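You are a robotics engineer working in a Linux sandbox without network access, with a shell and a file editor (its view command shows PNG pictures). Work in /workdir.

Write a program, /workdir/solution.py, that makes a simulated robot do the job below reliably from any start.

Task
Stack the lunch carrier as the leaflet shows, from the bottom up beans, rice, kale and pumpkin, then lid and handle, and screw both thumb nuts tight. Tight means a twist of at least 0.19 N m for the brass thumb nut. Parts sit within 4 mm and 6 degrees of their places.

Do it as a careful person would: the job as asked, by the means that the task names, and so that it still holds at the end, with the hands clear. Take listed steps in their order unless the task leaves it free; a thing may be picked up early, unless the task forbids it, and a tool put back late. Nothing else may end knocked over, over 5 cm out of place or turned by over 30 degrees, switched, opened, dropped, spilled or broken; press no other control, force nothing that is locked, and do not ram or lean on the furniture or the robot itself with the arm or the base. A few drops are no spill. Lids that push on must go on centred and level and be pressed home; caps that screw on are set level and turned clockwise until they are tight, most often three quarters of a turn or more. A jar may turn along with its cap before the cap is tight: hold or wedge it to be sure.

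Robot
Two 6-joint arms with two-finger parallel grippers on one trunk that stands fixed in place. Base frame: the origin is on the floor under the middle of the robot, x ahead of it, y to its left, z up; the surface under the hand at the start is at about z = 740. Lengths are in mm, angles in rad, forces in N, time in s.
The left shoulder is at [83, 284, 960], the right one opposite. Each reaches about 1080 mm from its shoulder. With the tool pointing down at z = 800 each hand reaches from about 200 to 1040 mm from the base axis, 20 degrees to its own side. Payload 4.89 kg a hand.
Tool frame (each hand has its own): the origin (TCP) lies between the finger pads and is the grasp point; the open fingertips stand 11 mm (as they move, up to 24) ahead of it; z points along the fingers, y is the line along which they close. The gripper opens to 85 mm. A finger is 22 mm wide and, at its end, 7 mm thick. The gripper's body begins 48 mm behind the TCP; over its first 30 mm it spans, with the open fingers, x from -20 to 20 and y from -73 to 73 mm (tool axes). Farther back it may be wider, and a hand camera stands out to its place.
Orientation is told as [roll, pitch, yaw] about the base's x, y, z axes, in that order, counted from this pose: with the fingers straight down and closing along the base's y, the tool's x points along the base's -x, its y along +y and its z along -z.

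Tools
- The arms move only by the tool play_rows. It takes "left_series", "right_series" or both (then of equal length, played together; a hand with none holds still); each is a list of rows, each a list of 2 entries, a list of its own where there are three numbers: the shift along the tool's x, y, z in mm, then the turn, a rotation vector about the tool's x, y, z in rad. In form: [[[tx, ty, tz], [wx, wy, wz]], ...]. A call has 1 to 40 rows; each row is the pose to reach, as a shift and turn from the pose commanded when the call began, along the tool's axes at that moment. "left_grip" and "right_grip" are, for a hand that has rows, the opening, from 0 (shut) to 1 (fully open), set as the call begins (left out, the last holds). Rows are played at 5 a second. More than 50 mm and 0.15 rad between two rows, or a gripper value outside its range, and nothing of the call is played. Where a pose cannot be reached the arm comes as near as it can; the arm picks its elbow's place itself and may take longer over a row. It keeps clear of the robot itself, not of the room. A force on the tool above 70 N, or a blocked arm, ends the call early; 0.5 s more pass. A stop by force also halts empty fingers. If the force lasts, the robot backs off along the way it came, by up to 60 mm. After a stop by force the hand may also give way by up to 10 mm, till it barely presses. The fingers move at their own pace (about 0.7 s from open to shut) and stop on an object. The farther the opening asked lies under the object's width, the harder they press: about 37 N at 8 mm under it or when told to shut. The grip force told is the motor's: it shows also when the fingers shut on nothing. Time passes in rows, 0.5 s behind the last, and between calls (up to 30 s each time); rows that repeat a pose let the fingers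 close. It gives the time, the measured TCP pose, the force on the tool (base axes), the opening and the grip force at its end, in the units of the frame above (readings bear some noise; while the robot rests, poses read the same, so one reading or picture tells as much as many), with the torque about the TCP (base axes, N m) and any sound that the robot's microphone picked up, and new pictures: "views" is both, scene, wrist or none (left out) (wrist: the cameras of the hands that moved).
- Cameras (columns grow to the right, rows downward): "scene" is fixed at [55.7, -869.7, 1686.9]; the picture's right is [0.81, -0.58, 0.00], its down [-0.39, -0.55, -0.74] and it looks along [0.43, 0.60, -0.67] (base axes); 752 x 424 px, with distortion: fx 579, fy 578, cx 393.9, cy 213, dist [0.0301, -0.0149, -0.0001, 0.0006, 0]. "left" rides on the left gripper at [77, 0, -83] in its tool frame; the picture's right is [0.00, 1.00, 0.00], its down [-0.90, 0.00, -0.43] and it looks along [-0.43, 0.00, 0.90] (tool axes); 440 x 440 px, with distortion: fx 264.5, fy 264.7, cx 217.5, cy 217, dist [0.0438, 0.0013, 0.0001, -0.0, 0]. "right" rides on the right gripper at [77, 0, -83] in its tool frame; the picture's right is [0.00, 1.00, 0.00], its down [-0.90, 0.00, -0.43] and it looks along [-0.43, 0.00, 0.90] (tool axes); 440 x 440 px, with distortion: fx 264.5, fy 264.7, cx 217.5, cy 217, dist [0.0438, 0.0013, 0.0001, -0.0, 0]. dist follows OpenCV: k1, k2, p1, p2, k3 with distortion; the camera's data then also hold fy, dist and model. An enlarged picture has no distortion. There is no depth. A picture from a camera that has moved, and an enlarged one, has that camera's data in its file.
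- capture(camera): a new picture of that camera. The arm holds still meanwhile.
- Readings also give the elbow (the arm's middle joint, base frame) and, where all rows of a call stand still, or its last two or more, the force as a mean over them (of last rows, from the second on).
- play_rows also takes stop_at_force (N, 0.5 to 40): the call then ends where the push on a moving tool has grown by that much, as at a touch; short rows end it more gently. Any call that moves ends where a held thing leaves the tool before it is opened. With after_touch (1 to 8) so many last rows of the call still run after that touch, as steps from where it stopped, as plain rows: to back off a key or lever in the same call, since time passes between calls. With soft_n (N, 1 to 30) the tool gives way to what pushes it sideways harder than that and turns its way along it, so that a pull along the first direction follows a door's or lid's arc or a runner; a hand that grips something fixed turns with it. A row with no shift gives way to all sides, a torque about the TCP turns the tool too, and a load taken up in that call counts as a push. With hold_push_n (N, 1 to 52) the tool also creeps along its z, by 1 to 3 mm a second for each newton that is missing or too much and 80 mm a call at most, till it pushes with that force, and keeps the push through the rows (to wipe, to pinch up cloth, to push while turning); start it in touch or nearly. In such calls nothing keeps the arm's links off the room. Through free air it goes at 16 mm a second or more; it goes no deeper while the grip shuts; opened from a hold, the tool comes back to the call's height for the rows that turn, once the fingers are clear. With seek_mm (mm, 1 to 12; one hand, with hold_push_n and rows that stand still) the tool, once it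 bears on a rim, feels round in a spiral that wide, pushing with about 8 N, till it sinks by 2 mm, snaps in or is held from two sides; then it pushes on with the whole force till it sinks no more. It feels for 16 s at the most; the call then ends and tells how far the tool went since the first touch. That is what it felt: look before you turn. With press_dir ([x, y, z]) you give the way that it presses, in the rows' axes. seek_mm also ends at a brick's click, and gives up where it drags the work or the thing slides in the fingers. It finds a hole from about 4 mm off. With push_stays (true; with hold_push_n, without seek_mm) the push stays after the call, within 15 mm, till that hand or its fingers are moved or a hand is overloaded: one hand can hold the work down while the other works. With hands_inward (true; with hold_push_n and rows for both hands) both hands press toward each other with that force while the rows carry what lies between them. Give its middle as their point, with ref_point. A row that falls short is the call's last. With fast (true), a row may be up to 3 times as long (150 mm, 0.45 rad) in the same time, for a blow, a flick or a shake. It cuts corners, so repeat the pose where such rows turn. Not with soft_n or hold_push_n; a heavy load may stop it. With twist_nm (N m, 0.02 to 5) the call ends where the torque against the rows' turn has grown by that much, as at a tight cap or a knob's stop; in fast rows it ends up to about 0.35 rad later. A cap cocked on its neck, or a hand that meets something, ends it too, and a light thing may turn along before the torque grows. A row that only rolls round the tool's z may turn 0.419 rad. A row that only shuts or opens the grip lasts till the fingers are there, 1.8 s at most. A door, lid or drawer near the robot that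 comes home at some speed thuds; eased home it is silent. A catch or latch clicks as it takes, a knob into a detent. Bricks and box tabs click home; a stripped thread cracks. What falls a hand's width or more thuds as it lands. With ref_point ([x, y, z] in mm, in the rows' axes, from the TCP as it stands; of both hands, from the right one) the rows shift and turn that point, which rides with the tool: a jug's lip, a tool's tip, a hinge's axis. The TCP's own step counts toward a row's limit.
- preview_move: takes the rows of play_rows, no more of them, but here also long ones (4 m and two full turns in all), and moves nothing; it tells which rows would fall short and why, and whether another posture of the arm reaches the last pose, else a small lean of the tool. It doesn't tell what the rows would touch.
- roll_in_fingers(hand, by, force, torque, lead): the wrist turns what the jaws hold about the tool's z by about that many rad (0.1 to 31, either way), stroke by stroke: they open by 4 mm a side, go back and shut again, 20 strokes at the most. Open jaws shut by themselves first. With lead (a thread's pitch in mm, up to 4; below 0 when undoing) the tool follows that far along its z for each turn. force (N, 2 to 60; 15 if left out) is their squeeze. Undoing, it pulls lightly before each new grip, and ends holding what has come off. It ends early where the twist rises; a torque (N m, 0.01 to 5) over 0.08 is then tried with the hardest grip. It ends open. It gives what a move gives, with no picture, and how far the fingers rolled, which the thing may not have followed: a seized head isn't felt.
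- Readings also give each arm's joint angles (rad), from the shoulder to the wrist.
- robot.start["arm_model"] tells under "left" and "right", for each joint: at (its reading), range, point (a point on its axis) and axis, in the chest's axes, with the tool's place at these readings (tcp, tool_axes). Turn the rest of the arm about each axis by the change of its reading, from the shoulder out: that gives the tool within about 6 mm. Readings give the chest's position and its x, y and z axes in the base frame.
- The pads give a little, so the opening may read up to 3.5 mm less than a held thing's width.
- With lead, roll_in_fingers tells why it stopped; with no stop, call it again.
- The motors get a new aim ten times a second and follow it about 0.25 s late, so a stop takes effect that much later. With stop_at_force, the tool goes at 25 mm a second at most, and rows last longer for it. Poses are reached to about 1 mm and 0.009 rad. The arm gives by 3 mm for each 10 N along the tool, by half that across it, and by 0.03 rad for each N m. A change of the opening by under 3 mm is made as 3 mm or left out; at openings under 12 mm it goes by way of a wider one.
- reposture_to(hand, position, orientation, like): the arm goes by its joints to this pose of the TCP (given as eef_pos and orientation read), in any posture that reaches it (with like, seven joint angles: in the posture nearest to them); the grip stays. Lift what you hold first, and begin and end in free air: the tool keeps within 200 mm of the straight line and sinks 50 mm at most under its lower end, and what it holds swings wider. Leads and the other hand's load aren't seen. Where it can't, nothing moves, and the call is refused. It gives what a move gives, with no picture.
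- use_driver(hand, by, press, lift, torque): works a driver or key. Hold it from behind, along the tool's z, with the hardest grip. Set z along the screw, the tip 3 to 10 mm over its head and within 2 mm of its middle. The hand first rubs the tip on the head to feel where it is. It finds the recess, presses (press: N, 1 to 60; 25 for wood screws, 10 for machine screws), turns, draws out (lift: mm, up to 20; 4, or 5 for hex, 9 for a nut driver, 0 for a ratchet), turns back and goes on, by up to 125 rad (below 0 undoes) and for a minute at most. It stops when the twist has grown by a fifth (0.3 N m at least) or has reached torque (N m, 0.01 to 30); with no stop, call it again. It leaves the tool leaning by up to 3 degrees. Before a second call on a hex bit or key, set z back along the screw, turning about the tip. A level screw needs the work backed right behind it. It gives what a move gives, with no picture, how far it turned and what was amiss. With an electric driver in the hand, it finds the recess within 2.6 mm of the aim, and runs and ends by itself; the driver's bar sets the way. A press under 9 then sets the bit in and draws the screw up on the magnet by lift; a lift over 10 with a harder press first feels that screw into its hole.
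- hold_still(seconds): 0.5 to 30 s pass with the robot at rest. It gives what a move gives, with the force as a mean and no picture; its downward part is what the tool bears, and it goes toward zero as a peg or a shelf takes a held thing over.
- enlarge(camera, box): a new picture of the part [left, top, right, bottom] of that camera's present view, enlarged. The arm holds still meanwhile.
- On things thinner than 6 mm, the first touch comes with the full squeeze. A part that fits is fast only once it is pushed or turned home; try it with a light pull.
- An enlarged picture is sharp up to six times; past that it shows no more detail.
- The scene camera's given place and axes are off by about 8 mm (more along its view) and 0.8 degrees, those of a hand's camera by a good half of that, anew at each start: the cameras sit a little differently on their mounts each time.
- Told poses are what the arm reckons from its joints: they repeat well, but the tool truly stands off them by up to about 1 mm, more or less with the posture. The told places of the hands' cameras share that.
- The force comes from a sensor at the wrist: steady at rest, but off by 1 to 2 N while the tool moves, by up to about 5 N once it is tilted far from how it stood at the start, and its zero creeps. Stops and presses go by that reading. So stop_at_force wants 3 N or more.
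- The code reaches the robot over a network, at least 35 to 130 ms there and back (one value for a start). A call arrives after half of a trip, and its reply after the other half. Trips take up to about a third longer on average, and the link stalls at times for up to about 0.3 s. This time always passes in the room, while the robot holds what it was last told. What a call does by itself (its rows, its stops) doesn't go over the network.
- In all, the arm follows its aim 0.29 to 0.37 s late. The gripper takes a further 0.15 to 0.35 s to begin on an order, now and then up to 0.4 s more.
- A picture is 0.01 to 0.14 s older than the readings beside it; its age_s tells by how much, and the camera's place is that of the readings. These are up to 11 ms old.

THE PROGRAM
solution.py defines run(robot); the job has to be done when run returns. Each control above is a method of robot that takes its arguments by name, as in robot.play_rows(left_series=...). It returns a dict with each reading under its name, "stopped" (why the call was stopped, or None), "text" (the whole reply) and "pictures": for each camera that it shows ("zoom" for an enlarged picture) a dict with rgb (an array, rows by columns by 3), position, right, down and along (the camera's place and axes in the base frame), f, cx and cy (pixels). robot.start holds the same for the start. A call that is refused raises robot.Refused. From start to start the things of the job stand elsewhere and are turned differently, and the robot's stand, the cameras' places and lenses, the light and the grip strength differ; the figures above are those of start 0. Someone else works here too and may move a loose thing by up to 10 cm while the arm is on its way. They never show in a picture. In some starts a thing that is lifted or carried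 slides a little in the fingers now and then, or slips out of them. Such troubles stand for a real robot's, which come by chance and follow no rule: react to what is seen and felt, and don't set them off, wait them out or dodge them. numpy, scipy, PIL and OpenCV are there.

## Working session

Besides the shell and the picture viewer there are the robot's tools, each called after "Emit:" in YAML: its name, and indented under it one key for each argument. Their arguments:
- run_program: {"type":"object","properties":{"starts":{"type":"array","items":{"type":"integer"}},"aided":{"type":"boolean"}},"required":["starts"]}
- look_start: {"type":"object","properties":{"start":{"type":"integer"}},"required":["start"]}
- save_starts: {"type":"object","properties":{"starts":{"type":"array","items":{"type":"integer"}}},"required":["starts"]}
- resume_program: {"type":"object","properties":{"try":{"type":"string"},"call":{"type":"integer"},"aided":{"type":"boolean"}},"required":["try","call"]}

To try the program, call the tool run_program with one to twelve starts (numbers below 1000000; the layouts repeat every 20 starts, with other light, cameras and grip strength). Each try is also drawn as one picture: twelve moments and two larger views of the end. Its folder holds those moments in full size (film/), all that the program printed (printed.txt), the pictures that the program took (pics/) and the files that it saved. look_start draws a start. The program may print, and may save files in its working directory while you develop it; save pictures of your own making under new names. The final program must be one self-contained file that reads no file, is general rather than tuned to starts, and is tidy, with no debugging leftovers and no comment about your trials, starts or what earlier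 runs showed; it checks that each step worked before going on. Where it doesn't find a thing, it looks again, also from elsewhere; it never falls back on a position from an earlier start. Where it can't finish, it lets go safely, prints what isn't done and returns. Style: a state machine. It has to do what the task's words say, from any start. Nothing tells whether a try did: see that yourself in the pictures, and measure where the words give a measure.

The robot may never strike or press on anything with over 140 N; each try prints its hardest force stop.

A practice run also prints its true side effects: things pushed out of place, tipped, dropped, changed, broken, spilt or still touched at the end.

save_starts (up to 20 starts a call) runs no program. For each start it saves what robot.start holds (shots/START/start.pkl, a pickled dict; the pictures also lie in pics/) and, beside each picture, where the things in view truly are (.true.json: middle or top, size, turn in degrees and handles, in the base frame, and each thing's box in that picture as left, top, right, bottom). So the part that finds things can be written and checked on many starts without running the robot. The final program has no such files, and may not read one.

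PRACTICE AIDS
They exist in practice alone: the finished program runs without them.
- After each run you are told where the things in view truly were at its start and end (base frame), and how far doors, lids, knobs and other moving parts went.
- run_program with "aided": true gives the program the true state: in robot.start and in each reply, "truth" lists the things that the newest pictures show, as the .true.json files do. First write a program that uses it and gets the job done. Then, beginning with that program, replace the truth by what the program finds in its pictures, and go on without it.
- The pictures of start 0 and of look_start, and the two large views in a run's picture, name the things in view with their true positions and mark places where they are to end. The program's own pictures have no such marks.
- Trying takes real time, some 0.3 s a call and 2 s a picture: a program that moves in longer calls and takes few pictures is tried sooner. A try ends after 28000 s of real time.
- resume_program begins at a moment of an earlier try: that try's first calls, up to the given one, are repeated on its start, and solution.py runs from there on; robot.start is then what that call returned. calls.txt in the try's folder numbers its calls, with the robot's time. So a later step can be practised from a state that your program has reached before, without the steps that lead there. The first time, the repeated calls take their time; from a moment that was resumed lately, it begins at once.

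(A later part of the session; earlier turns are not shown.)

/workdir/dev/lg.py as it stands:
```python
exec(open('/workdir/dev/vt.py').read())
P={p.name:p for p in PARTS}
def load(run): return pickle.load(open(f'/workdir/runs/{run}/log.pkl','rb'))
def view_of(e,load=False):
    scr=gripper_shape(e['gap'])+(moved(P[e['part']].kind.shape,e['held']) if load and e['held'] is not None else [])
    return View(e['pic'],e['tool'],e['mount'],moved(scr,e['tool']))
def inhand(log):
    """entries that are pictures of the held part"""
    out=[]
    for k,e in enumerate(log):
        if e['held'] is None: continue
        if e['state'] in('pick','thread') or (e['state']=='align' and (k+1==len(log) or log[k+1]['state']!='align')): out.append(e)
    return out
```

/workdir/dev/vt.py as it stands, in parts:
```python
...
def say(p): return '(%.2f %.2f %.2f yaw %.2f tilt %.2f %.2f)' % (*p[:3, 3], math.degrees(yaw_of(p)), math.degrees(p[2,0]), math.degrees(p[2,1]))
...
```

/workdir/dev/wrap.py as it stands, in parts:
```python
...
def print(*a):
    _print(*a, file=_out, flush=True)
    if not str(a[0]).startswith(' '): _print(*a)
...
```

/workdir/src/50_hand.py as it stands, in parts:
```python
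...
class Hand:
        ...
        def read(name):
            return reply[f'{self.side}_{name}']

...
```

```bash
cd /workdir; for s in 34 36 32; do echo == $s; grep -B3 -A4 "STOP" runs/020_start$s/dev.txt | grep -v "did not arrive" | cut -c1-140; done; echo; tail -22 runs/020_start34/dev.txt | cut -c1-260; grep -B8 -A3 "fingers met" runs/020_start31/dev.txt | cut -c1-140
```

```text
== 34
    grip right (758.2 -299.4 787.9 yaw 93.2 tilt -0.0 0.0) spare 215
     m 0.93 0.94 0.93
    79 #40 pick bean tin right
    STOP stopped in row 5 (right hand): the held thing left the tool; the commanded pose is now the measured one
    92 #48 recover bean tin right
    96 #50 approach bean tin right
    grip right (758.3 -298.6 788.0 yaw 93.2 tilt 0.0 0.0) spare 215
--
     m 0.99 0.99 0.99
   289 #181 pick lid right
    held (0.1 0.3 42.5 yaw 89.9 tilt 0.6 0.1) gap 23.6 err[-0.0 -0.5 1.3 0.4] m 0.97 0.97 0.97 0.86
    STOP stopped in row 9 (right hand): the held thing left the tool; the commanded pose is now the measured one
    TEXT heard: thud
   306 #193 recover lid right
   308 #194 approach lid right
--
   351 #225 pick handle right
    held (0.1 -0.3 64.5 yaw 90.4 tilt 0.1 0.2) gap 70.0 err[0.1 -0.0 -0.5 -0.2] m 0.88 0.88 0.88 0.88
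   367 #236 align handle right
    STOP stopped in row 11 (right hand): the held thing left the tool; the commanded pose is now the measured one
    TEXT heard: thud
   371 #237 recover handle right
   373 #238 approach handle right
== 36
     m 0.98 0.98 0.97
    77 #39 pick bean tin right
    held (-0.2 47.5 48.6 yaw -0.2 tilt -0.1 -0.0) gap 5.1 err[0.1 0.4 -1.0 0.5] m 0.96 0.96 0.96 0.93
    STOP stopped in row 10 (right hand): the held thing left the tool; the commanded pose is now the measured one
    TEXT heard: thud
    91 #47 recover bean tin right
    93 #48 approach bean tin right
--
    grip right (915.1 -120.7 783.0 yaw 1.6 tilt -0.0 -0.0) spare 18
     m 0.98 0.98 0.98
   283 #183 pick lid right
    STOP stopped in row 5 (right hand): the held thing left the tool; the commanded pose is now the measured one
end clock 293.4 calls 189 pictures 61
== 32
    grip left (662.8 -162.9 788.0 yaw -88.8 tilt -0.0 -0.0) spare 85
     m 0.95 0.93 0.96
    78 #40 pick bean tin left
    STOP stopped in row 5 (left hand): the held thing left the tool; the commanded pose is now the measured one
    88 #46 recover bean tin left
    92 #48 approach bean tin left
    grip left (663.2 -162.5 788.0 yaw -88.5 tilt 0.0 0.0) spare 85

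    held (-0.1 -0.1 26.6 yaw 22.5 tilt -0.4 0.1) gap 25.7 err[-0.1 -0.4 0.4 0.0] m 0.84
   450 #295 set_nut first nut left
    lower [14.   1.5  4. ] z 950.7 F [ 0.5 -0.3  0. ] stopped in row 12 (left hand): the force on the tool changed
   458 #298 run_down first nut left
    twists 0.02 0.00 0.03 0.01 0.02 0.03 0.03 0.02 0.03 0.03 0.01 0.02 0.04 0.03 0.04 0.04 0.03 0.05 0.04 0.04 0.05 0.02 0.10 grip 35.7 F [7.8 0.2 0.6] None
   581 #346 approach second nut left
     m 
   581 #346 survey second nut left
   594 #355 list_parts second nut right
   594 #355 approach second nut right
    grip left (766.9 362.8 766.5 yaw 22.5 tilt 0.0 0.0) spare 216
     m 1.00
   601 #358 pick second nut left
    held (-0.1 -0.0 26.4 yaw 22.5 tilt -0.4 -0.1) gap 25.2 err[-0.1 0.1 -0.2 0.0] m 0.95 0.89
   617 #369 align second nut left
    carrier (646.1 -80.4 740.0 yaw -13.0 tilt 0.0 0.0) err[-0.9 0.6 0.0 -0.0] m 0.91 0.91 0.91 0.80 0.84
    held (-0.0 0.0 26.2 yaw 22.5 tilt -0.5 -0.1) gap 25.2 err[0.3 0.3 0.3 0.0] m 0.82
   630 #380 set_nut second nut left
    lower [14.   1.5  4. ] z 954.2 F [ 1.2 -0.1  0.6] stopped in row 7 (left hand): the force on the tool changed 
   637 #383 run_down second nut left
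second nut: row 7 steps farther than a row can; nothing moved
end clock 636.6 calls 383 pictures 96
    mount [-0.1 -1.2  6.1] [ 8.5  3.9 -0.3]
    mount [-0.2 -2.2 -2.5] [-1.5  8.1  3.1]
    frame (543.8 85.8 740.0 yaw 84.7 tilt 0.0 0.0) err[0.8 -0.2 0.0 -0.3] m 0.88 0.95 0.92
    60 #36 list_parts bean tin left
    60 #36 approach bean tin left
    grip left (647.7 -84.4 788.0 yaw -85.7 tilt -0.0 0.0) spare 149
     m 0.99 0.99 0.99
    76 #39 pick bean tin left
bean tin: the fingers met something on their way down
    85 #46 recover bean tin left
    88 #48 approach bean tin left
    grip left (648.6 -85.6 788.0 yaw -85.8 tilt 0.0 0.0) spare 148
```

```bash
cd /workdir && sed -n '9,32p' runs/020_start36/dev.txt | cut -c1-150; python3 - <<'E'
exec(open('/workdir/dev/lg.py').read())
for run,key,lo,hi in (('020_start36','bean',38,75),('020_start34','lid',180,200),('020_start34','handle',225,245)):
  log=load(run)
  for e in log:
    if lo<=e['n']<=hi:
        t=[t for t in e['truth'] if key in t['name']]
        print(key,e['n'],e['state'],say(e['tool']),e['gap'],t and (t[0]['centre'],t[0]['yaw'],t[0]['tilt']))
E
```

```text
    grip right (882.9 -244.5 788.0 yaw 10.0 tilt 0.0 0.0) spare 82
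     m 0.98 0.98 0.97
    77 #39 pick bean tin right
    held (-0.2 47.5 48.6 yaw -0.2 tilt -0.1 -0.0) gap 5.1 err[0.1 0.4 -1.0 0.5] m 0.96 0.96 0.96 0.93
    STOP stopped in row 10 (right hand): the held thing left the tool; the commanded pose is now the measured one
    TEXT heard: thud
bean tin: the right hand did not arrive (stopped in row 10 (right hand): the held thing left the tool; the commanded pose is now the measured one)
    91 #47 recover bean tin right
    93 #48 approach bean tin right
    grip right (882.7 -245.1 788.0 yaw 10.1 tilt 0.0 0.0) spare 83
     m 0.95 0.96 0.95
    94 #50 approach bean tin right
    grip right (894.9 -340.9 787.9 yaw -31.0 tilt 0.0 0.0) spare 85
     m 0.96 0.96 0.96
    97 #52 pick bean tin right
    held (0.5 -47.5 48.8 yaw 0.6 tilt 0.2 0.1) gap 5.1 err[0.8 0.5 -0.4 -0.3] m 0.97 0.97 0.96 0.93
   113 #63 align bean tin right
    carrier (680.5 -102.2 740.0 yaw -22.1 tilt -0.0 0.0) err[0.5 0.8 0.0 -0.1] m 0.92 0.92 0.77 0.92
    held (3.6 -47.5 50.9 yaw 4.0 tilt 0.1 0.3) gap 4.8 err[-0.1 0.5 -0.6 -0.6] m 0.96
   126 #75 thread bean tin right
    TEXT heard: thud
    lower [10  2  3] z 950.7 F [-0.2 -0.6  0.7] stopped in row 6 (right hand): the force on the tool changed
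bean tin: its place in the fingers cannot be made out
   128 #77 recover bean tin right
bean 39 approach (883.20 -245.20 1050.30 yaw 9.78 tilt -0.01 0.02) 21.1 ([891.0, -292.0, 761.0], 10.0, 0)
bean 41 pick (881.60 -244.80 842.90 yaw 10.29 tilt 0.16 0.06) 21.1 ([891.0, -292.0, 761.0], 10.0, 0)
bean 46 pick (882.20 -245.00 847.70 yaw 10.28 tilt -0.20 0.07) 5.1 ([891.0, -292.0, 821.0], 10.0, 0)
bean 50 approach (882.30 -244.40 1050.10 yaw 10.27 tilt -0.23 -0.11) 20.8 ([920.0, -301.0, 761.0], -31.0, 0)
bean 52 approach (894.60 -341.90 1049.60 yaw -31.34 tilt 0.31 0.25) 20.8 ([920.0, -301.0, 761.0], -31.0, 0)
bean 54 pick (894.80 -341.50 842.60 yaw -30.78 tilt -0.04 -0.31) 20.8 ([920.0, -301.0, 761.0], -31.0, 0)
bean 62 pick (896.40 -341.20 847.40 yaw -30.78 tilt 0.04 0.00) 5.1 ([920.0, -301.0, 821.0], -31.0, 0)
bean 66 align (730.40 -60.50 995.10 yaw -21.58 tilt 0.07 -0.07) 4.8 ([748.0, -17.0, 966.0], -25.0, 0)
bean 67 align (730.40 -60.50 995.10 yaw -21.59 tilt 0.08 -0.06) 4.8 ([748.0, -17.0, 966.0], -25.0, 0)
bean 68 align (730.40 -60.50 995.10 yaw -21.59 tilt 0.08 -0.07) 4.8 ([748.0, -17.0, 966.0], -25.0, 0)
bean 71 align (663.70 -146.80 961.40 yaw -21.61 tilt 0.11 0.28) 4.8 ([681.0, -103.0, 932.0], -25.0, 0)
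lid 181 approach (813.50 -38.20 1048.70 yaw 7.30 tilt 0.48 -0.17) 46.8 ([827.0, -29.0, 758.0], -83.0, 0)
lid 184 pick (825.70 -30.80 837.30 yaw 7.26 tilt -0.38 -0.19) 46.8 ([827.0, -29.0, 758.0], -83.0, 0)
lid 191 pick (826.90 -29.20 842.80 yaw 7.26 tilt 0.17 -0.38) 23.6 ([827.0, -29.0, 818.0], -83.0, 0)
lid 196 approach (812.80 -36.30 1050.10 yaw 7.29 tilt -0.09 0.09) 47.3 ([827.0, -33.0, 758.0], -67.0, 0)
lid 198 approach (815.60 -40.00 1050.00 yaw 23.16 tilt 0.15 -0.06) 47.3 ([827.0, -33.0, 758.0], -67.0, 0)
lid 200 pick (826.70 -33.20 838.20 yaw 22.63 tilt 0.17 -0.08) 47.3 ([827.0, -33.0, 758.0], -67.0, 0)
handle 225 approach (720.90 -542.60 1047.40 yaw 11.65 tilt -0.11 0.32) 85.2 ([720.0, -541.0, 774.0], 101.0, 0)
handle 227 pick (720.30 -542.00 859.80 yaw 11.22 tilt -0.13 -0.33) 85.2 ([720.0, -541.0, 774.0], 101.0, 0)
handle 235 pick (719.90 -540.90 864.00 yaw 11.20 tilt 0.20 -0.10) 70.0 ([720.0, -541.0, 834.0], 101.0, 0)
handle 240 approach (720.60 -541.40 1050.10 yaw 10.63 tilt 0.31 -0.18) 85.2 ([662.0, -309.0, 774.0], 131.0, 0)
handle 242 approach (659.20 -309.70 1050.80 yaw 40.68 tilt -0.18 -0.29) 85.2 ([662.0, -309.0, 774.0], 131.0, 0)
handle 244 pick (661.20 -309.10 859.50 yaw 41.16 tilt 0.08 0.24) 85.2 ([662.0, -309.0, 774.0], 131.0, 0)
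```

```bash
cd /workdir && wc -l src/*.py && cat src/10_head.py src/20_shapes.py
```

```text
   65 src/10_head.py
  133 src/20_shapes.py
  171 src/30_fit.py
   43 src/40_spot.py
   56 src/45_parts.py
  155 src/50_hand.py
  394 src/60_job.py
 1017 total
"""Stack the four-tier lunch carrier and screw its two thumb nuts tight."""
import itertools
import math
from collections import namedtuple

import cv2
import numpy as np
from scipy import ndimage
from scipy.spatial.transform import Rotation

TABLE = 740.0
EAR = 69.0            # from a part's middle to each of its two holes
ROD_TOP = 189.0       # above the table


# ---------------------------------------------------------------- poses (4 x 4)

def rigid(place=(0, 0, 0), turn=(0, 0, 0)):
    pose = np.eye(4)
    pose[:3, :3] = Rotation.from_rotvec(np.array(turn, float)).as_matrix()
    pose[:3, 3] = place
    return pose


def upright(x, y, z, yaw=0.0):
    return rigid((x, y, z), (0, 0, yaw))


def pointing_down(x, y, z, yaw=0.0):
    return upright(x, y, z, yaw) @ np.diag([-1.0, 1.0, -1.0, 1.0])


def shifted(pose, dx=0.0, dy=0.0, dz=0.0):
    return rigid((dx, dy, dz)) @ pose


def inverse(pose):
    return np.linalg.inv(pose)


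def apply(pose, points):
    return np.asarray(points, float) @ pose[:3, :3].T + pose[:3, 3]


def turn_of(pose):
    return Rotation.from_matrix(pose[:3, :3]).as_rotvec()


def yaw_of(pose):
    """Heading of a part or of the tool, taken from its y axis."""
    return math.atan2(-pose[0, 1], pose[1, 1])


def lean_of(pose):
    return math.acos(min(1.0, abs(pose[2, 2])))


def wrapped(angle, near=0.0, period=2 * math.pi):
    return near + (angle - near + period / 2) % period - period / 2


def distance(a, b):
    """Between two poses, seen from above."""
    return float(np.linalg.norm(a[:2, 3] - b[:2, 3]))


# ---------------------------------------------------------------- shapes

class Solid:
    """A cylinder (maybe oval or bored) or a box, with the edges that show in pictures.

    edges: t top, b bottom, s sides, i top of the bore.
    """

    def __init__(self, pose, half, curved, bore=0.0, edges='', weight=1.0):
        self.pose, self.half, self.curved = pose, np.array(half, float), curved
        self.bore, self.edges, self.weight = bore, edges, weight

    def moved(self, pose, edges=True):
        return Solid(pose @ self.pose, self.half, self.curved, self.bore,
                     self.edges if edges else '', self.weight)

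    def outline(self, eye, step):
        """Points on the edges as seen from the eye, and the edges' directions there."""
        a, b, h = self.half
        runs, lines = [], []
        if self.curved:
            for kind, ra, rb, z in (('t', a, b, h), ('b', a, b, -h), ('i', self.bore, self.bore, h)):
                if kind in self.edges:
                    t = np.linspace(0, 2 * math.pi, max(16, int(math.pi * (ra + rb) / step)), endpoint=False)
                    runs.append((np.c_[ra * np.cos(t), rb * np.sin(t), 0 * t + z],
                                 np.c_[-np.sin(t), rb / ra * np.cos(t), 0 * t]))
            ex, ey = apply(inverse(self.pose), eye)[:2] / (a, b)
            spread = math.acos(1 / max(1.0, math.hypot(ex, ey)))
            corners = [(a * math.cos(t), b * math.sin(t))
                       for t in (math.atan2(ey, ex) + spread, math.atan2(ey, ex) - spread)]
        else:
            corners = [(a, b), (-a, b), (-a, -b), (a, -b)]
            for kind, z in (('t', h), ('b', -h)):
                if kind in self.edges:
                    lines += [((*corners[k - 1], z), (*corners[k], z)) for k in range(4)]
        if 's' in self.edges:
            lines += [((*c, -h), (*c, h)) for c in corners]
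        for start, end in np.array(lines, float):
            length = np.linalg.norm(end - start)
            count = max(2, int(length / step))
            t = (np.arange(count)[:, None] + 0.5) / count
            runs.append((start + t * (end - start), np.tile((end - start) / length, (count, 1))))
        points, along = (np.concatenate(column) for column in zip(*runs))
        return apply(self.pose, points), along @ self.pose[:3, :3].T

    def hides(self, points, eye, margin):
        """Which of the points this solid, grown by the margin, hides from the eye."""
        local = inverse(self.pose)
        start = apply(local, points)
        ray = apply(local, eye) - start + 1e-9
        half = self.half + margin

        def within_oval(radii):
            o, d = start[:, :2] / radii, ray[:, :2] / radii
            dd, od = (d * d).sum(1), (o * d).sum(1)
            root = np.sqrt(np.maximum(od * od - dd * ((o * o).sum(1) - 1), 0))
            return (-od - root) / dd, (-od + root) / dd

        near, far = (-half - start) / ray, (half - start) / ray
        enter = np.maximum(np.minimum(near, far).max(1), 0)
        leave = np.minimum(np.maximum(near, far).min(1), 1)
        if self.curved:
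            first, last = within_oval(half[:2])
            enter, leave = np.maximum(enter, first), np.minimum(leave, last)
        hidden = enter < leave
        if self.bore:
            first, last = within_oval(np.full(2, self.bore - margin))
            hidden &= (enter < first) | (leave > last)
        return hidden

    def distance_to(self, points):
        local = apply(inverse(self.pose), points)
        beyond = np.abs(local) - self.half
        if self.curved:
            beyond[:, 0] = (np.linalg.norm(local[:, :2] / self.half[:2], axis=1) - 1) * self.half[:2].min()
            beyond[:, 1] = 0
        return np.linalg.norm(np.maximum(beyond, 0), axis=1)


def drum(radius, z0, z1, edges='', x=0.0, bore=0.0, radius_y=None, weight=1.0):
    return Solid(rigid((x, 0, (z0 + z1) / 2)), (radius, radius_y or radius, (z1 - z0) / 2),
                 True, bore, edges, weight)


def block(xs, ys, zs, edges=''):
    spans = np.array([xs, ys, zs], float)
    return Solid(rigid(spans.mean(1)), np.abs(spans[:, 1] - spans[:, 0]) / 2, False, edges=edges)


def moved(shape, pose, edges=True):
    return [solid.moved(pose, edges) for solid in shape]


def extent(shape, pose, margin=0.0):
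    """Points that span the shape at that pose."""
    signs = np.array(list(itertools.product((-1, 1), repeat=3)))
    return np.concatenate([apply(pose @ solid.pose, signs * (solid.half + margin)) for solid in shape])


def at_both_ends(*solids):
    return list(solids) + moved(solids, upright(0, 0, 0, math.pi))


# Each part stands on z = 0 with its holes along x.
TIN = [drum(49.1, 41.2, 41.4, 'ti', bore=48.05), drum(47, 38, 40.9, 'i', bore=45.9),
       drum(50, 5.3, 40, 'bs', bore=46), drum(45, 0, 20)] + at_both_ends(
    drum(11.6, 28, 39.5, 'tbsi', EAR, 4.2, weight=2), block((49, 60), (-8.8, 8.8), (28, 39.5), 't'))
LID = [drum(50, 6, 11.5, 'ts'), drum(45, 0, 6), drum(7, 12, 25), drum(11.5, 25, 36, 'ts')] + at_both_ends(
    drum(11.5, 6, 14, 'tbsi', EAR, 4, weight=2), block((48.5, 60), (-9, 9), (6, 14), 't'))
HANDLE = [Solid(rigid((0, 0, 58), (0, math.pi / 2, 0)), (10, 10, 32), True, edges='s')] + at_both_ends(
    drum(11.5, 0, 8, 'tbsi', EAR, 4, weight=2), block((32, 60), (-10, 10), (5, 8), 't'),
    block((32, 35), (-10, 10), (8, 68), 'ts'))
NUT = [drum(13, 5, 17, 'tsi', bore=3.4), drum(8, 0, 5)]
ROD_TIP = [drum(3, 178, ROD_TOP - 1, 'ts', weight=3), drum(2.1, ROD_TOP - 1, ROD_TOP, 't', weight=2)]
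FRAME = [drum(87.4, 1, 9.5, 'tb', radius_y=59.4), drum(46.7, 9.5, 12, 't', bore=46)] + at_both_ends(
    drum(2.9, 12, 178, 's', EAR), *moved(ROD_TIP, upright(EAR, 0, 0)))


def gripper_shape(gap):
    """The fingers and their linkage in the tool frame, as far as they get into the camera's way."""
    def link(start, end, half_width):
        (y0, z0), (y1, z1) = start, end
        pose = rigid((0, (y0 + y1) / 2, (z0 + z1) / 2), (math.atan2(z1 - z0, y1 - y0), 0, 0))
        return Solid(pose, (half_width, math.hypot(y1 - y0, z1 - z0) / 2 + 7, 7.5), False)

    inner, share = gap / 2, gap / 85
    tip = 24.5 - 13 * share ** 2
    knuckle, heel = (inner + 7.7, tip - 44.5), (inner + 25.7, tip - 51)
    return at_both_ends(block((-11.5, 11.5), (inner, inner + 8), (tip - 40, tip)),
                        block((-8, 8), (inner + 6, inner + 14), (tip - 45, tip - 3)),
                        link(knuckle, (13.2, -77.5), 19), link(knuckle, heel, 13),
                        link(heel, (55 + 7 * share, -63.5 - 24 * share), 9))
```

```bash
cd /workdir && cat src/30_fit.py src/40_spot.py src/45_parts.py
```

```text
# ---------------------------------------------------------------- fitting shapes to pictures

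CAMERA_MOUNT = rigid((76.75, 0, -83.2))
CAMERA_MOUNT[:3, :3] = np.array([[0, 1, 0], [-0.90269, 0, -0.43029], [-0.43029, 0, 0.90269]]).T

Fit = namedtuple('Fit', 'pose match mount')


def camera_pose(picture):
    pose = rigid(picture['position'])
    pose[:3, :3] = Rotation.from_matrix(np.c_[picture['right'], picture['down'], picture['along']]).as_matrix()
    return pose


class View:
    """An undistorted picture, the pose of what carries its camera, and the solids in its way."""

    def __init__(self, picture, carrier, mount, screens=()):
        self.rgb = np.asarray(picture['rgb'])
        self.image = cv2.GaussianBlur(self.rgb.astype(np.float32), (0, 0), 0.8)
        self.f, self.centre = picture['f'], np.array([picture['cx'], picture['cy']])
        self.carrier, self.mount, self.screens = carrier, mount, list(screens)

    @property
    def eye(self):
        return (self.carrier @ self.mount)[:3, 3]

    def project(self, points, mount=None):
        """Pixels of base-frame points, and their depths."""
        seen = apply(inverse(self.carrier @ (self.mount if mount is None else mount)), points)
        depth = np.maximum(seen[..., 2:], 1.0)
        return self.centre + self.f * seen[..., :2] / depth, depth[..., 0]

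    def shows(self, points, border=2):
        """Which base-frame points lie in the picture and behind no screen."""
        pixels, depth = self.project(points)
        size = np.array(self.rgb.shape[1::-1])
        shown = (depth > 20) & (pixels > border).all(-1) & (pixels < size - 1 - border).all(-1)
        for solid in self.screens:
            shown &= ~solid.hides(points, self.eye, 1.0)
        return shown

    def sample(self, image, pixels):
        pixels = pixels.astype(np.float32)
        return cv2.remap(image, pixels[..., 0], pixels[..., 1], cv2.INTER_LINEAR, borderMode=cv2.BORDER_REPLICATE)

    def edges_of(self, shape, pose, spacing=4.0):
        """The shape's visible edge points (in its own frame), their normals in the picture and weights."""
        eye = apply(inverse(pose), self.eye)
        found = [(np.zeros((0, 3)), np.zeros((0, 3)), np.zeros(0), np.zeros(0))]
        for index, solid in enumerate(shape):
            if solid.edges:
                step = spacing * np.linalg.norm(eye - solid.pose[:3, 3]) / self.f
                points, along = solid.outline(eye, step)
                found.append((points, along, np.full(len(points), solid.weight), np.full(len(points), index)))
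        points, along, weights, owner = (np.concatenate(column) for column in zip(*found))
        keep = self.shows(apply(pose, points))
        for index, solid in enumerate(shape):
            rest = np.flatnonzero(keep)
            own = owner[rest] == index
            keep[rest[own]] = ~solid.hides(points[rest[own]], eye, -0.1)
            keep[rest[~own]] = ~solid.hides(points[rest[~own]], eye, 0.3)
        points, along, weights = points[keep], along[keep], weights[keep]
        tangent = self.project(apply(pose, points + 0.1 * along))[0] - self.project(apply(pose, points))[0]
        tangent /= np.linalg.norm(tangent, axis=1, keepdims=True) + 1e-12
        return points, np.c_[-tangent[:, 1], tangent[:, 0]], weights

    def edges_near(self, pixels, normals, reach, count=4):
        """For each pixel, the clearest edges along its normal: their offsets and strengths (0 to 1)."""
        offsets = np.arange(-reach - 1.5, reach + 1.6, 0.5)
        line = pixels[:, None] + offsets[None, :, None] * normals[:, None]
        aside = np.c_[normals[:, 1], -normals[:, 0]][:, None]
        profile = sum(self.sample(self.image, line + k * aside) for k in (-1.5, 0, 1.5)) / 3
        slope = np.linalg.norm(profile[:, 2:] - profile[:, :-2], axis=2)
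        slope *= 100 / (30 + profile[:, 1:-1].mean(2))
        left, mid, right = slope[:, :-2], slope[:, 1:-1], slope[:, 2:]
        peaks = np.where((mid > left) & (mid >= right), mid, 0)
        exact = offsets[2:-2] + 0.25 * (right - left) / np.maximum(2 * mid - left - right, 1e-6)
        best = np.argsort(-peaks, axis=1)[:, :count]
        height = np.take_along_axis(peaks, best, 1)
        strength = height ** 2 / (height ** 2 + 5.0 ** 2) * np.sqrt(height / (height[:, :1] + 1e-6))
        return np.where(height > 0, np.take_along_axis(exact, best, 1), 0), strength

    def grain(self, blur):
        """The direction of the edges at each pixel, as a vector of twice their angle."""
        gx = cv2.Sobel(self.image, cv2.CV_32F, 1, 0, scale=0.125)
        gy = cv2.Sobel(self.image, cv2.CV_32F, 0, 1, scale=0.125)
        xx, yy, xy = (gx * gx).sum(2), (gy * gy).sum(2), (gx * gy).sum(2)
        floor = (0.06 * (30 + self.image.mean(2))) ** 2
        field = np.dstack([xx - yy, 2 * xy]) / (xx + yy + floor)[..., None]
        return cv2.GaussianBlur(field, (0, 0), blur)


def fit(shape, pose, views, slack, blurs=(4, 2.5, 1.5, 1, 1), mount_slack=None):
    """Pull a shape onto the edges in the views.

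    slack: how far the pose may be off, along (mm) and about (rad) its own axes.
    mount_slack: the same for the camera's mount, which is then found too.
    match is the share of the shape's edges that the pictures bear out.
    """
    sigma = np.array(list(slack) + list(mount_slack or ()), float)
    state, match = np.zeros(len(sigma)), 0.0

    def unpack(x):
        x = x * sigma
        mount = views[0].mount @ rigid(x[6:9], x[9:]) if mount_slack else None
        return pose @ rigid(x[:3], x[3:6]), mount

    for blur in blurs:
        now, mount = unpack(state)
        nearby = [unpack(state + 1e-3 * axis) for axis in np.eye(len(sigma))]
        rows = []
        for view in views:
            points, normals, weights = view.edges_of(shape, now)
            if len(points):
                pixels, depth = view.project(apply(now, points), mount)
                slopes = [((view.project(apply(p, points), m)[0] - pixels) * normals).sum(1) * 1e3 for p, m in nearby]
                rows.append((np.transpose(slopes), *view.edges_near(pixels, normals, 3 * blur), weights, view.f / depth))
        if not rows:
            return Fit(pose, 0.0, None)
        jacobian, offsets, strengths, weights, scale = (np.concatenate(column) for column in zip(*rows))
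        width = np.maximum(blur, 0.12 * scale)[:, None]
        step = np.zeros(len(sigma))
        for _ in range(6):
            odds = strengths * np.exp(-0.5 * ((offsets - (jacobian @ step)[:, None]) / width) ** 2)
            trust = odds / (odds.sum(1, keepdims=True) + 0.1)
            gain = weights / (2.0 * blur) ** 2
            normal = jacobian.T @ (jacobian * (gain * trust.sum(1))[:, None]) + np.eye(len(sigma))
            step = np.linalg.solve(normal, jacobian.T @ (gain * (trust * offsets).sum(1)) - state)
        state += step
        match = float(np.average(odds.max(1) > 0.25, weights=weights))
    found, mount = unpack(state)
    return Fit(found, match, mount)


def search(shape, guess, view, reach, swing, keep=3):
    """The likeliest poses within reach (mm) and swing (rad) of a guess, by trying them all."""
    scale = view.f / view.project(guess[:3, 3])[1]
    stride = max(1.5 / scale, reach / 14)
    grain = view.grain(max(1.5, stride * scale * 0.7))
    steps = np.arange(-(reach // stride), reach // stride + 1) * stride
    shifts = np.array([(dx, dy, 0) for dx in steps for dy in steps])
    turns = int(swing * EAR / max(stride, 2.0))
    tried = []
    for turn in np.linspace(-swing, swing, 2 * turns + 1) if turns else [0.0]:
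        pose = guess @ upright(0, 0, 0, turn)
        points, normals, weights = view.edges_of(shape, pose, spacing=7.0)
        if len(points):
            seen = view.sample(grain, view.project(apply(pose, points)[None] + shifts[:, None])[0])
            wanted = np.c_[normals[:, 0] ** 2 - normals[:, 1] ** 2, 2 * normals[:, 0] * normals[:, 1]]
            scores = (seen * wanted).sum(2) @ weights / (weights.sum() + 20)
            tried += [(scores[k], shifted(pose, *shifts[k])) for k in np.argsort(-scores)[:12]]
    best = []
    for _, pose in sorted(tried, key=lambda entry: -entry[0]):
        if len(best) < keep and all(ends_apart(pose, other) > 2.5 * stride + 1 for other in best):
            best.append(pose)
    return best


def ends_apart(a, b):
    """How far the holes of a part in one pose lie from those in another, seen from above."""
    ends_a, ends_b = (apply(pose, [(EAR, 0, 0), (-EAR, 0, 0)])[:, :2] for pose in (a, b))
    return min(np.linalg.norm(ends_a - ends, axis=1).max() for ends in (ends_b, ends_b[::-1]))


def locate(shape, guess, views, slack, reach, swing):
    """Search in the first view, then fit to all of them."""
    fits = [fit(shape, pose, views, slack) for pose in search(shape, guess, views[0], reach, swing)]
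    return max(fits, key=lambda found: found.match, default=Fit(guess, 0.0, None))



# ---------------------------------------------------------------- spotting things by their colours

TABLE_X, TABLE_Y = (300, 1030), (-680, 680)

# A ring about a thing's middle, at some height; its tone against the table's; and how much its
# brightness may vary. A tone is the logarithm of the brightness, of red/green and of blue/green.
Patch = namedtuple('Patch', 'inner outer height tone mottle')


def spot(patches, view, step=2.0):
    """The places on the table where the view shows these patches, as (misfit, x, y), the best first."""
    grid = np.dstack(np.meshgrid(np.arange(*TABLE_X, step), np.arange(*TABLE_Y, step), indexing='ij'))
    red, green, blue = cv2.split(np.log(view.image + 8))
    tones = np.dstack([(red + green + blue) / 3, red - green, blue - green])

    def from_above(height):
        pixels, depth = view.project(np.dstack([grid, np.full(grid.shape[:2], TABLE + height)]))
        inside = (depth > 20) & (pixels > 0).all(2) & (pixels < len(tones) - 1).all(2)
        return view.sample(tones, pixels), inside.astype(np.float32)

    plan, inside = from_above(0)
    if not inside.any():
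        return []
    plan[inside == 0] = np.median(plan[inside > 0], axis=0)
    table = ndimage.median_filter(plan[::10, ::10], (15, 15, 1), mode='mirror')
    table = cv2.resize(table, plan.shape[1::-1])
    misfit = 0.0
    for patch in patches:
        plan, inside = from_above(patch.height)
        span = np.arange(-(patch.outer // step), patch.outer // step + 1) * step
        radius = np.hypot(span[:, None], span)
        ring = ((radius >= patch.inner) & (radius <= patch.outer)).astype(np.float32)
        plan = (plan - table) * inside[..., None]
        share, tone, square = (cv2.filter2D(field, -1, ring / ring.sum()) for field in (inside, plan, plan[..., 0] ** 2))
        tone /= share[..., None] + 1e-3
        variance = square / (share + 1e-3) - tone[..., 0] ** 2
        tolerance = (0.2, 0.035, 0.035) + 0.1 * np.abs(patch.tone)
        misfit += (((tone - patch.tone) / tolerance) ** 2).sum(2) + variance / patch.mottle ** 2 + 40 * (1 - share) ** 2
    lows = (misfit == ndimage.minimum_filter(misfit, round(44 / step))) & (misfit < 5 * len(patches))
    places = np.c_[grid[lows], np.full(lows.sum(), TABLE + patches[0].height)]
    return sorted((float(cost), *place[:2]) for cost, place, shown in zip(misfit[lows], places, view.shows(places)) if shown)


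# ---------------------------------------------------------------- the parts

# grips: tool poses in the part's frame; opening, width: of the jaws around it and on it;
# mouth: height of its holes' lower ends; swing: how far its heading can be off before it looks the same.
Kind = namedtuple('Kind', 'shape grips opening width mouth swing')
# seat: where it belongs, in the carrier's frame.
Part = namedtuple('Part', 'name kind patches seat')

TINS = Kind(TIN, [pointing_down(0, y, 48, yaw) for y in (-47.6, 47.6) for yaw in (0, math.pi)], 21, 5.2, 28, math.pi / 2)
LIDS = Kind(LID, [pointing_down(0, 0, 43, side * math.pi / 2) for side in (-1, 1)], 47, 24.1, 6, math.pi / 2)
HANDLES = Kind(HANDLE, [pointing_down(0, 0, 64.5, side * math.pi / 2) for side in (-1, 1)], 85, 69.9, 0, math.pi / 2)
NUTS = Kind(NUT, [pointing_down(0, 0, 26.5, k * math.pi / 8) for k in range(16)], 44, 25.9, 0, 0.0)


def bare_table(inner, outer, height):
    return Patch(inner, outer, height, (-0.1, 0, 0), 0.3)


def tin(name, food, enamel, height):
    return Part(name, TINS, [Patch(0, 35, 20, food, 0.4), Patch(46, 50, 40, enamel, 0.5)], upright(0, 0, height))


def nut(name, x):
    return Part(name, NUTS, [Patch(5, 11, 17, (-0.65, 0.24, -0.74), 0.4), bare_table(21, 28, 17)], upright(x, 0, 184))


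PARTS = [
    tin('bean tin', (-1.48, 0.46, -0.21), (-0.64, -0.15, 0.31), 12),
    tin('rice tin', (-0.04, 0.07, -0.11), (-0.56, 0.47, -0.03), 48),
    tin('kale tin', (-1.40, -0.30, -0.53), (-0.32, 0.11, -0.47), 84),
    tin('pumpkin tin', (-0.85, 0.57, -0.80), (-0.58, -0.13, -0.23), 120),
    Part('lid', LIDS, [Patch(0, 8, 36, (-1.12, 0.03, -0.02), 0.3), Patch(28, 44, 12, (0.33, 0.02, -0.04), 0.12),
                       bare_table(56, 66, 12)], upright(0, 0, 156)),
    Part('handle', HANDLES, [Patch(0, 8, 60, (-0.63, 0.42, -0.29), 0.25), Patch(14, 26, 60, (-0.3, 0.14, -0.1), 0.4),
                             bare_table(38, 50, 60)], upright(0, 0, 170)),
    nut('first nut', EAR),
    nut('second nut', -EAR),
]
FRAME_PATCHES = [Patch(0, 55, 10, (-0.78, -0.02, 0.02), 0.2), Patch(62, 84, 10, (-0.45, 0, 0), 0.5), bare_table(92, 104, 10)]

STANDING = (4, 4, 0.3, 0.003, 0.003, 0.08)      # how far the fit may move a thing that stands on the table
GOOD_MATCH = 0.6


def find(shape, patches, swing, views, avoid=()):
    """The pose of a thing on the table, by its colours and then its edges; None if no view shows it."""
    sightings = [(*sighting, view) for view in views for sighting in spot(patches, view)]
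    for _, x, y, view in sorted(sightings, key=lambda sighting: sighting[0])[:4]:
        guess = upright(x, y, TABLE)
        if all(distance(guess, pose) > 30 for pose in avoid):
            found = locate(shape, guess, [view], STANDING, 35 if shape is FRAME else 20 if swing else 10, swing)
            if found.match > GOOD_MATCH:
                return found.pose
    return None
```

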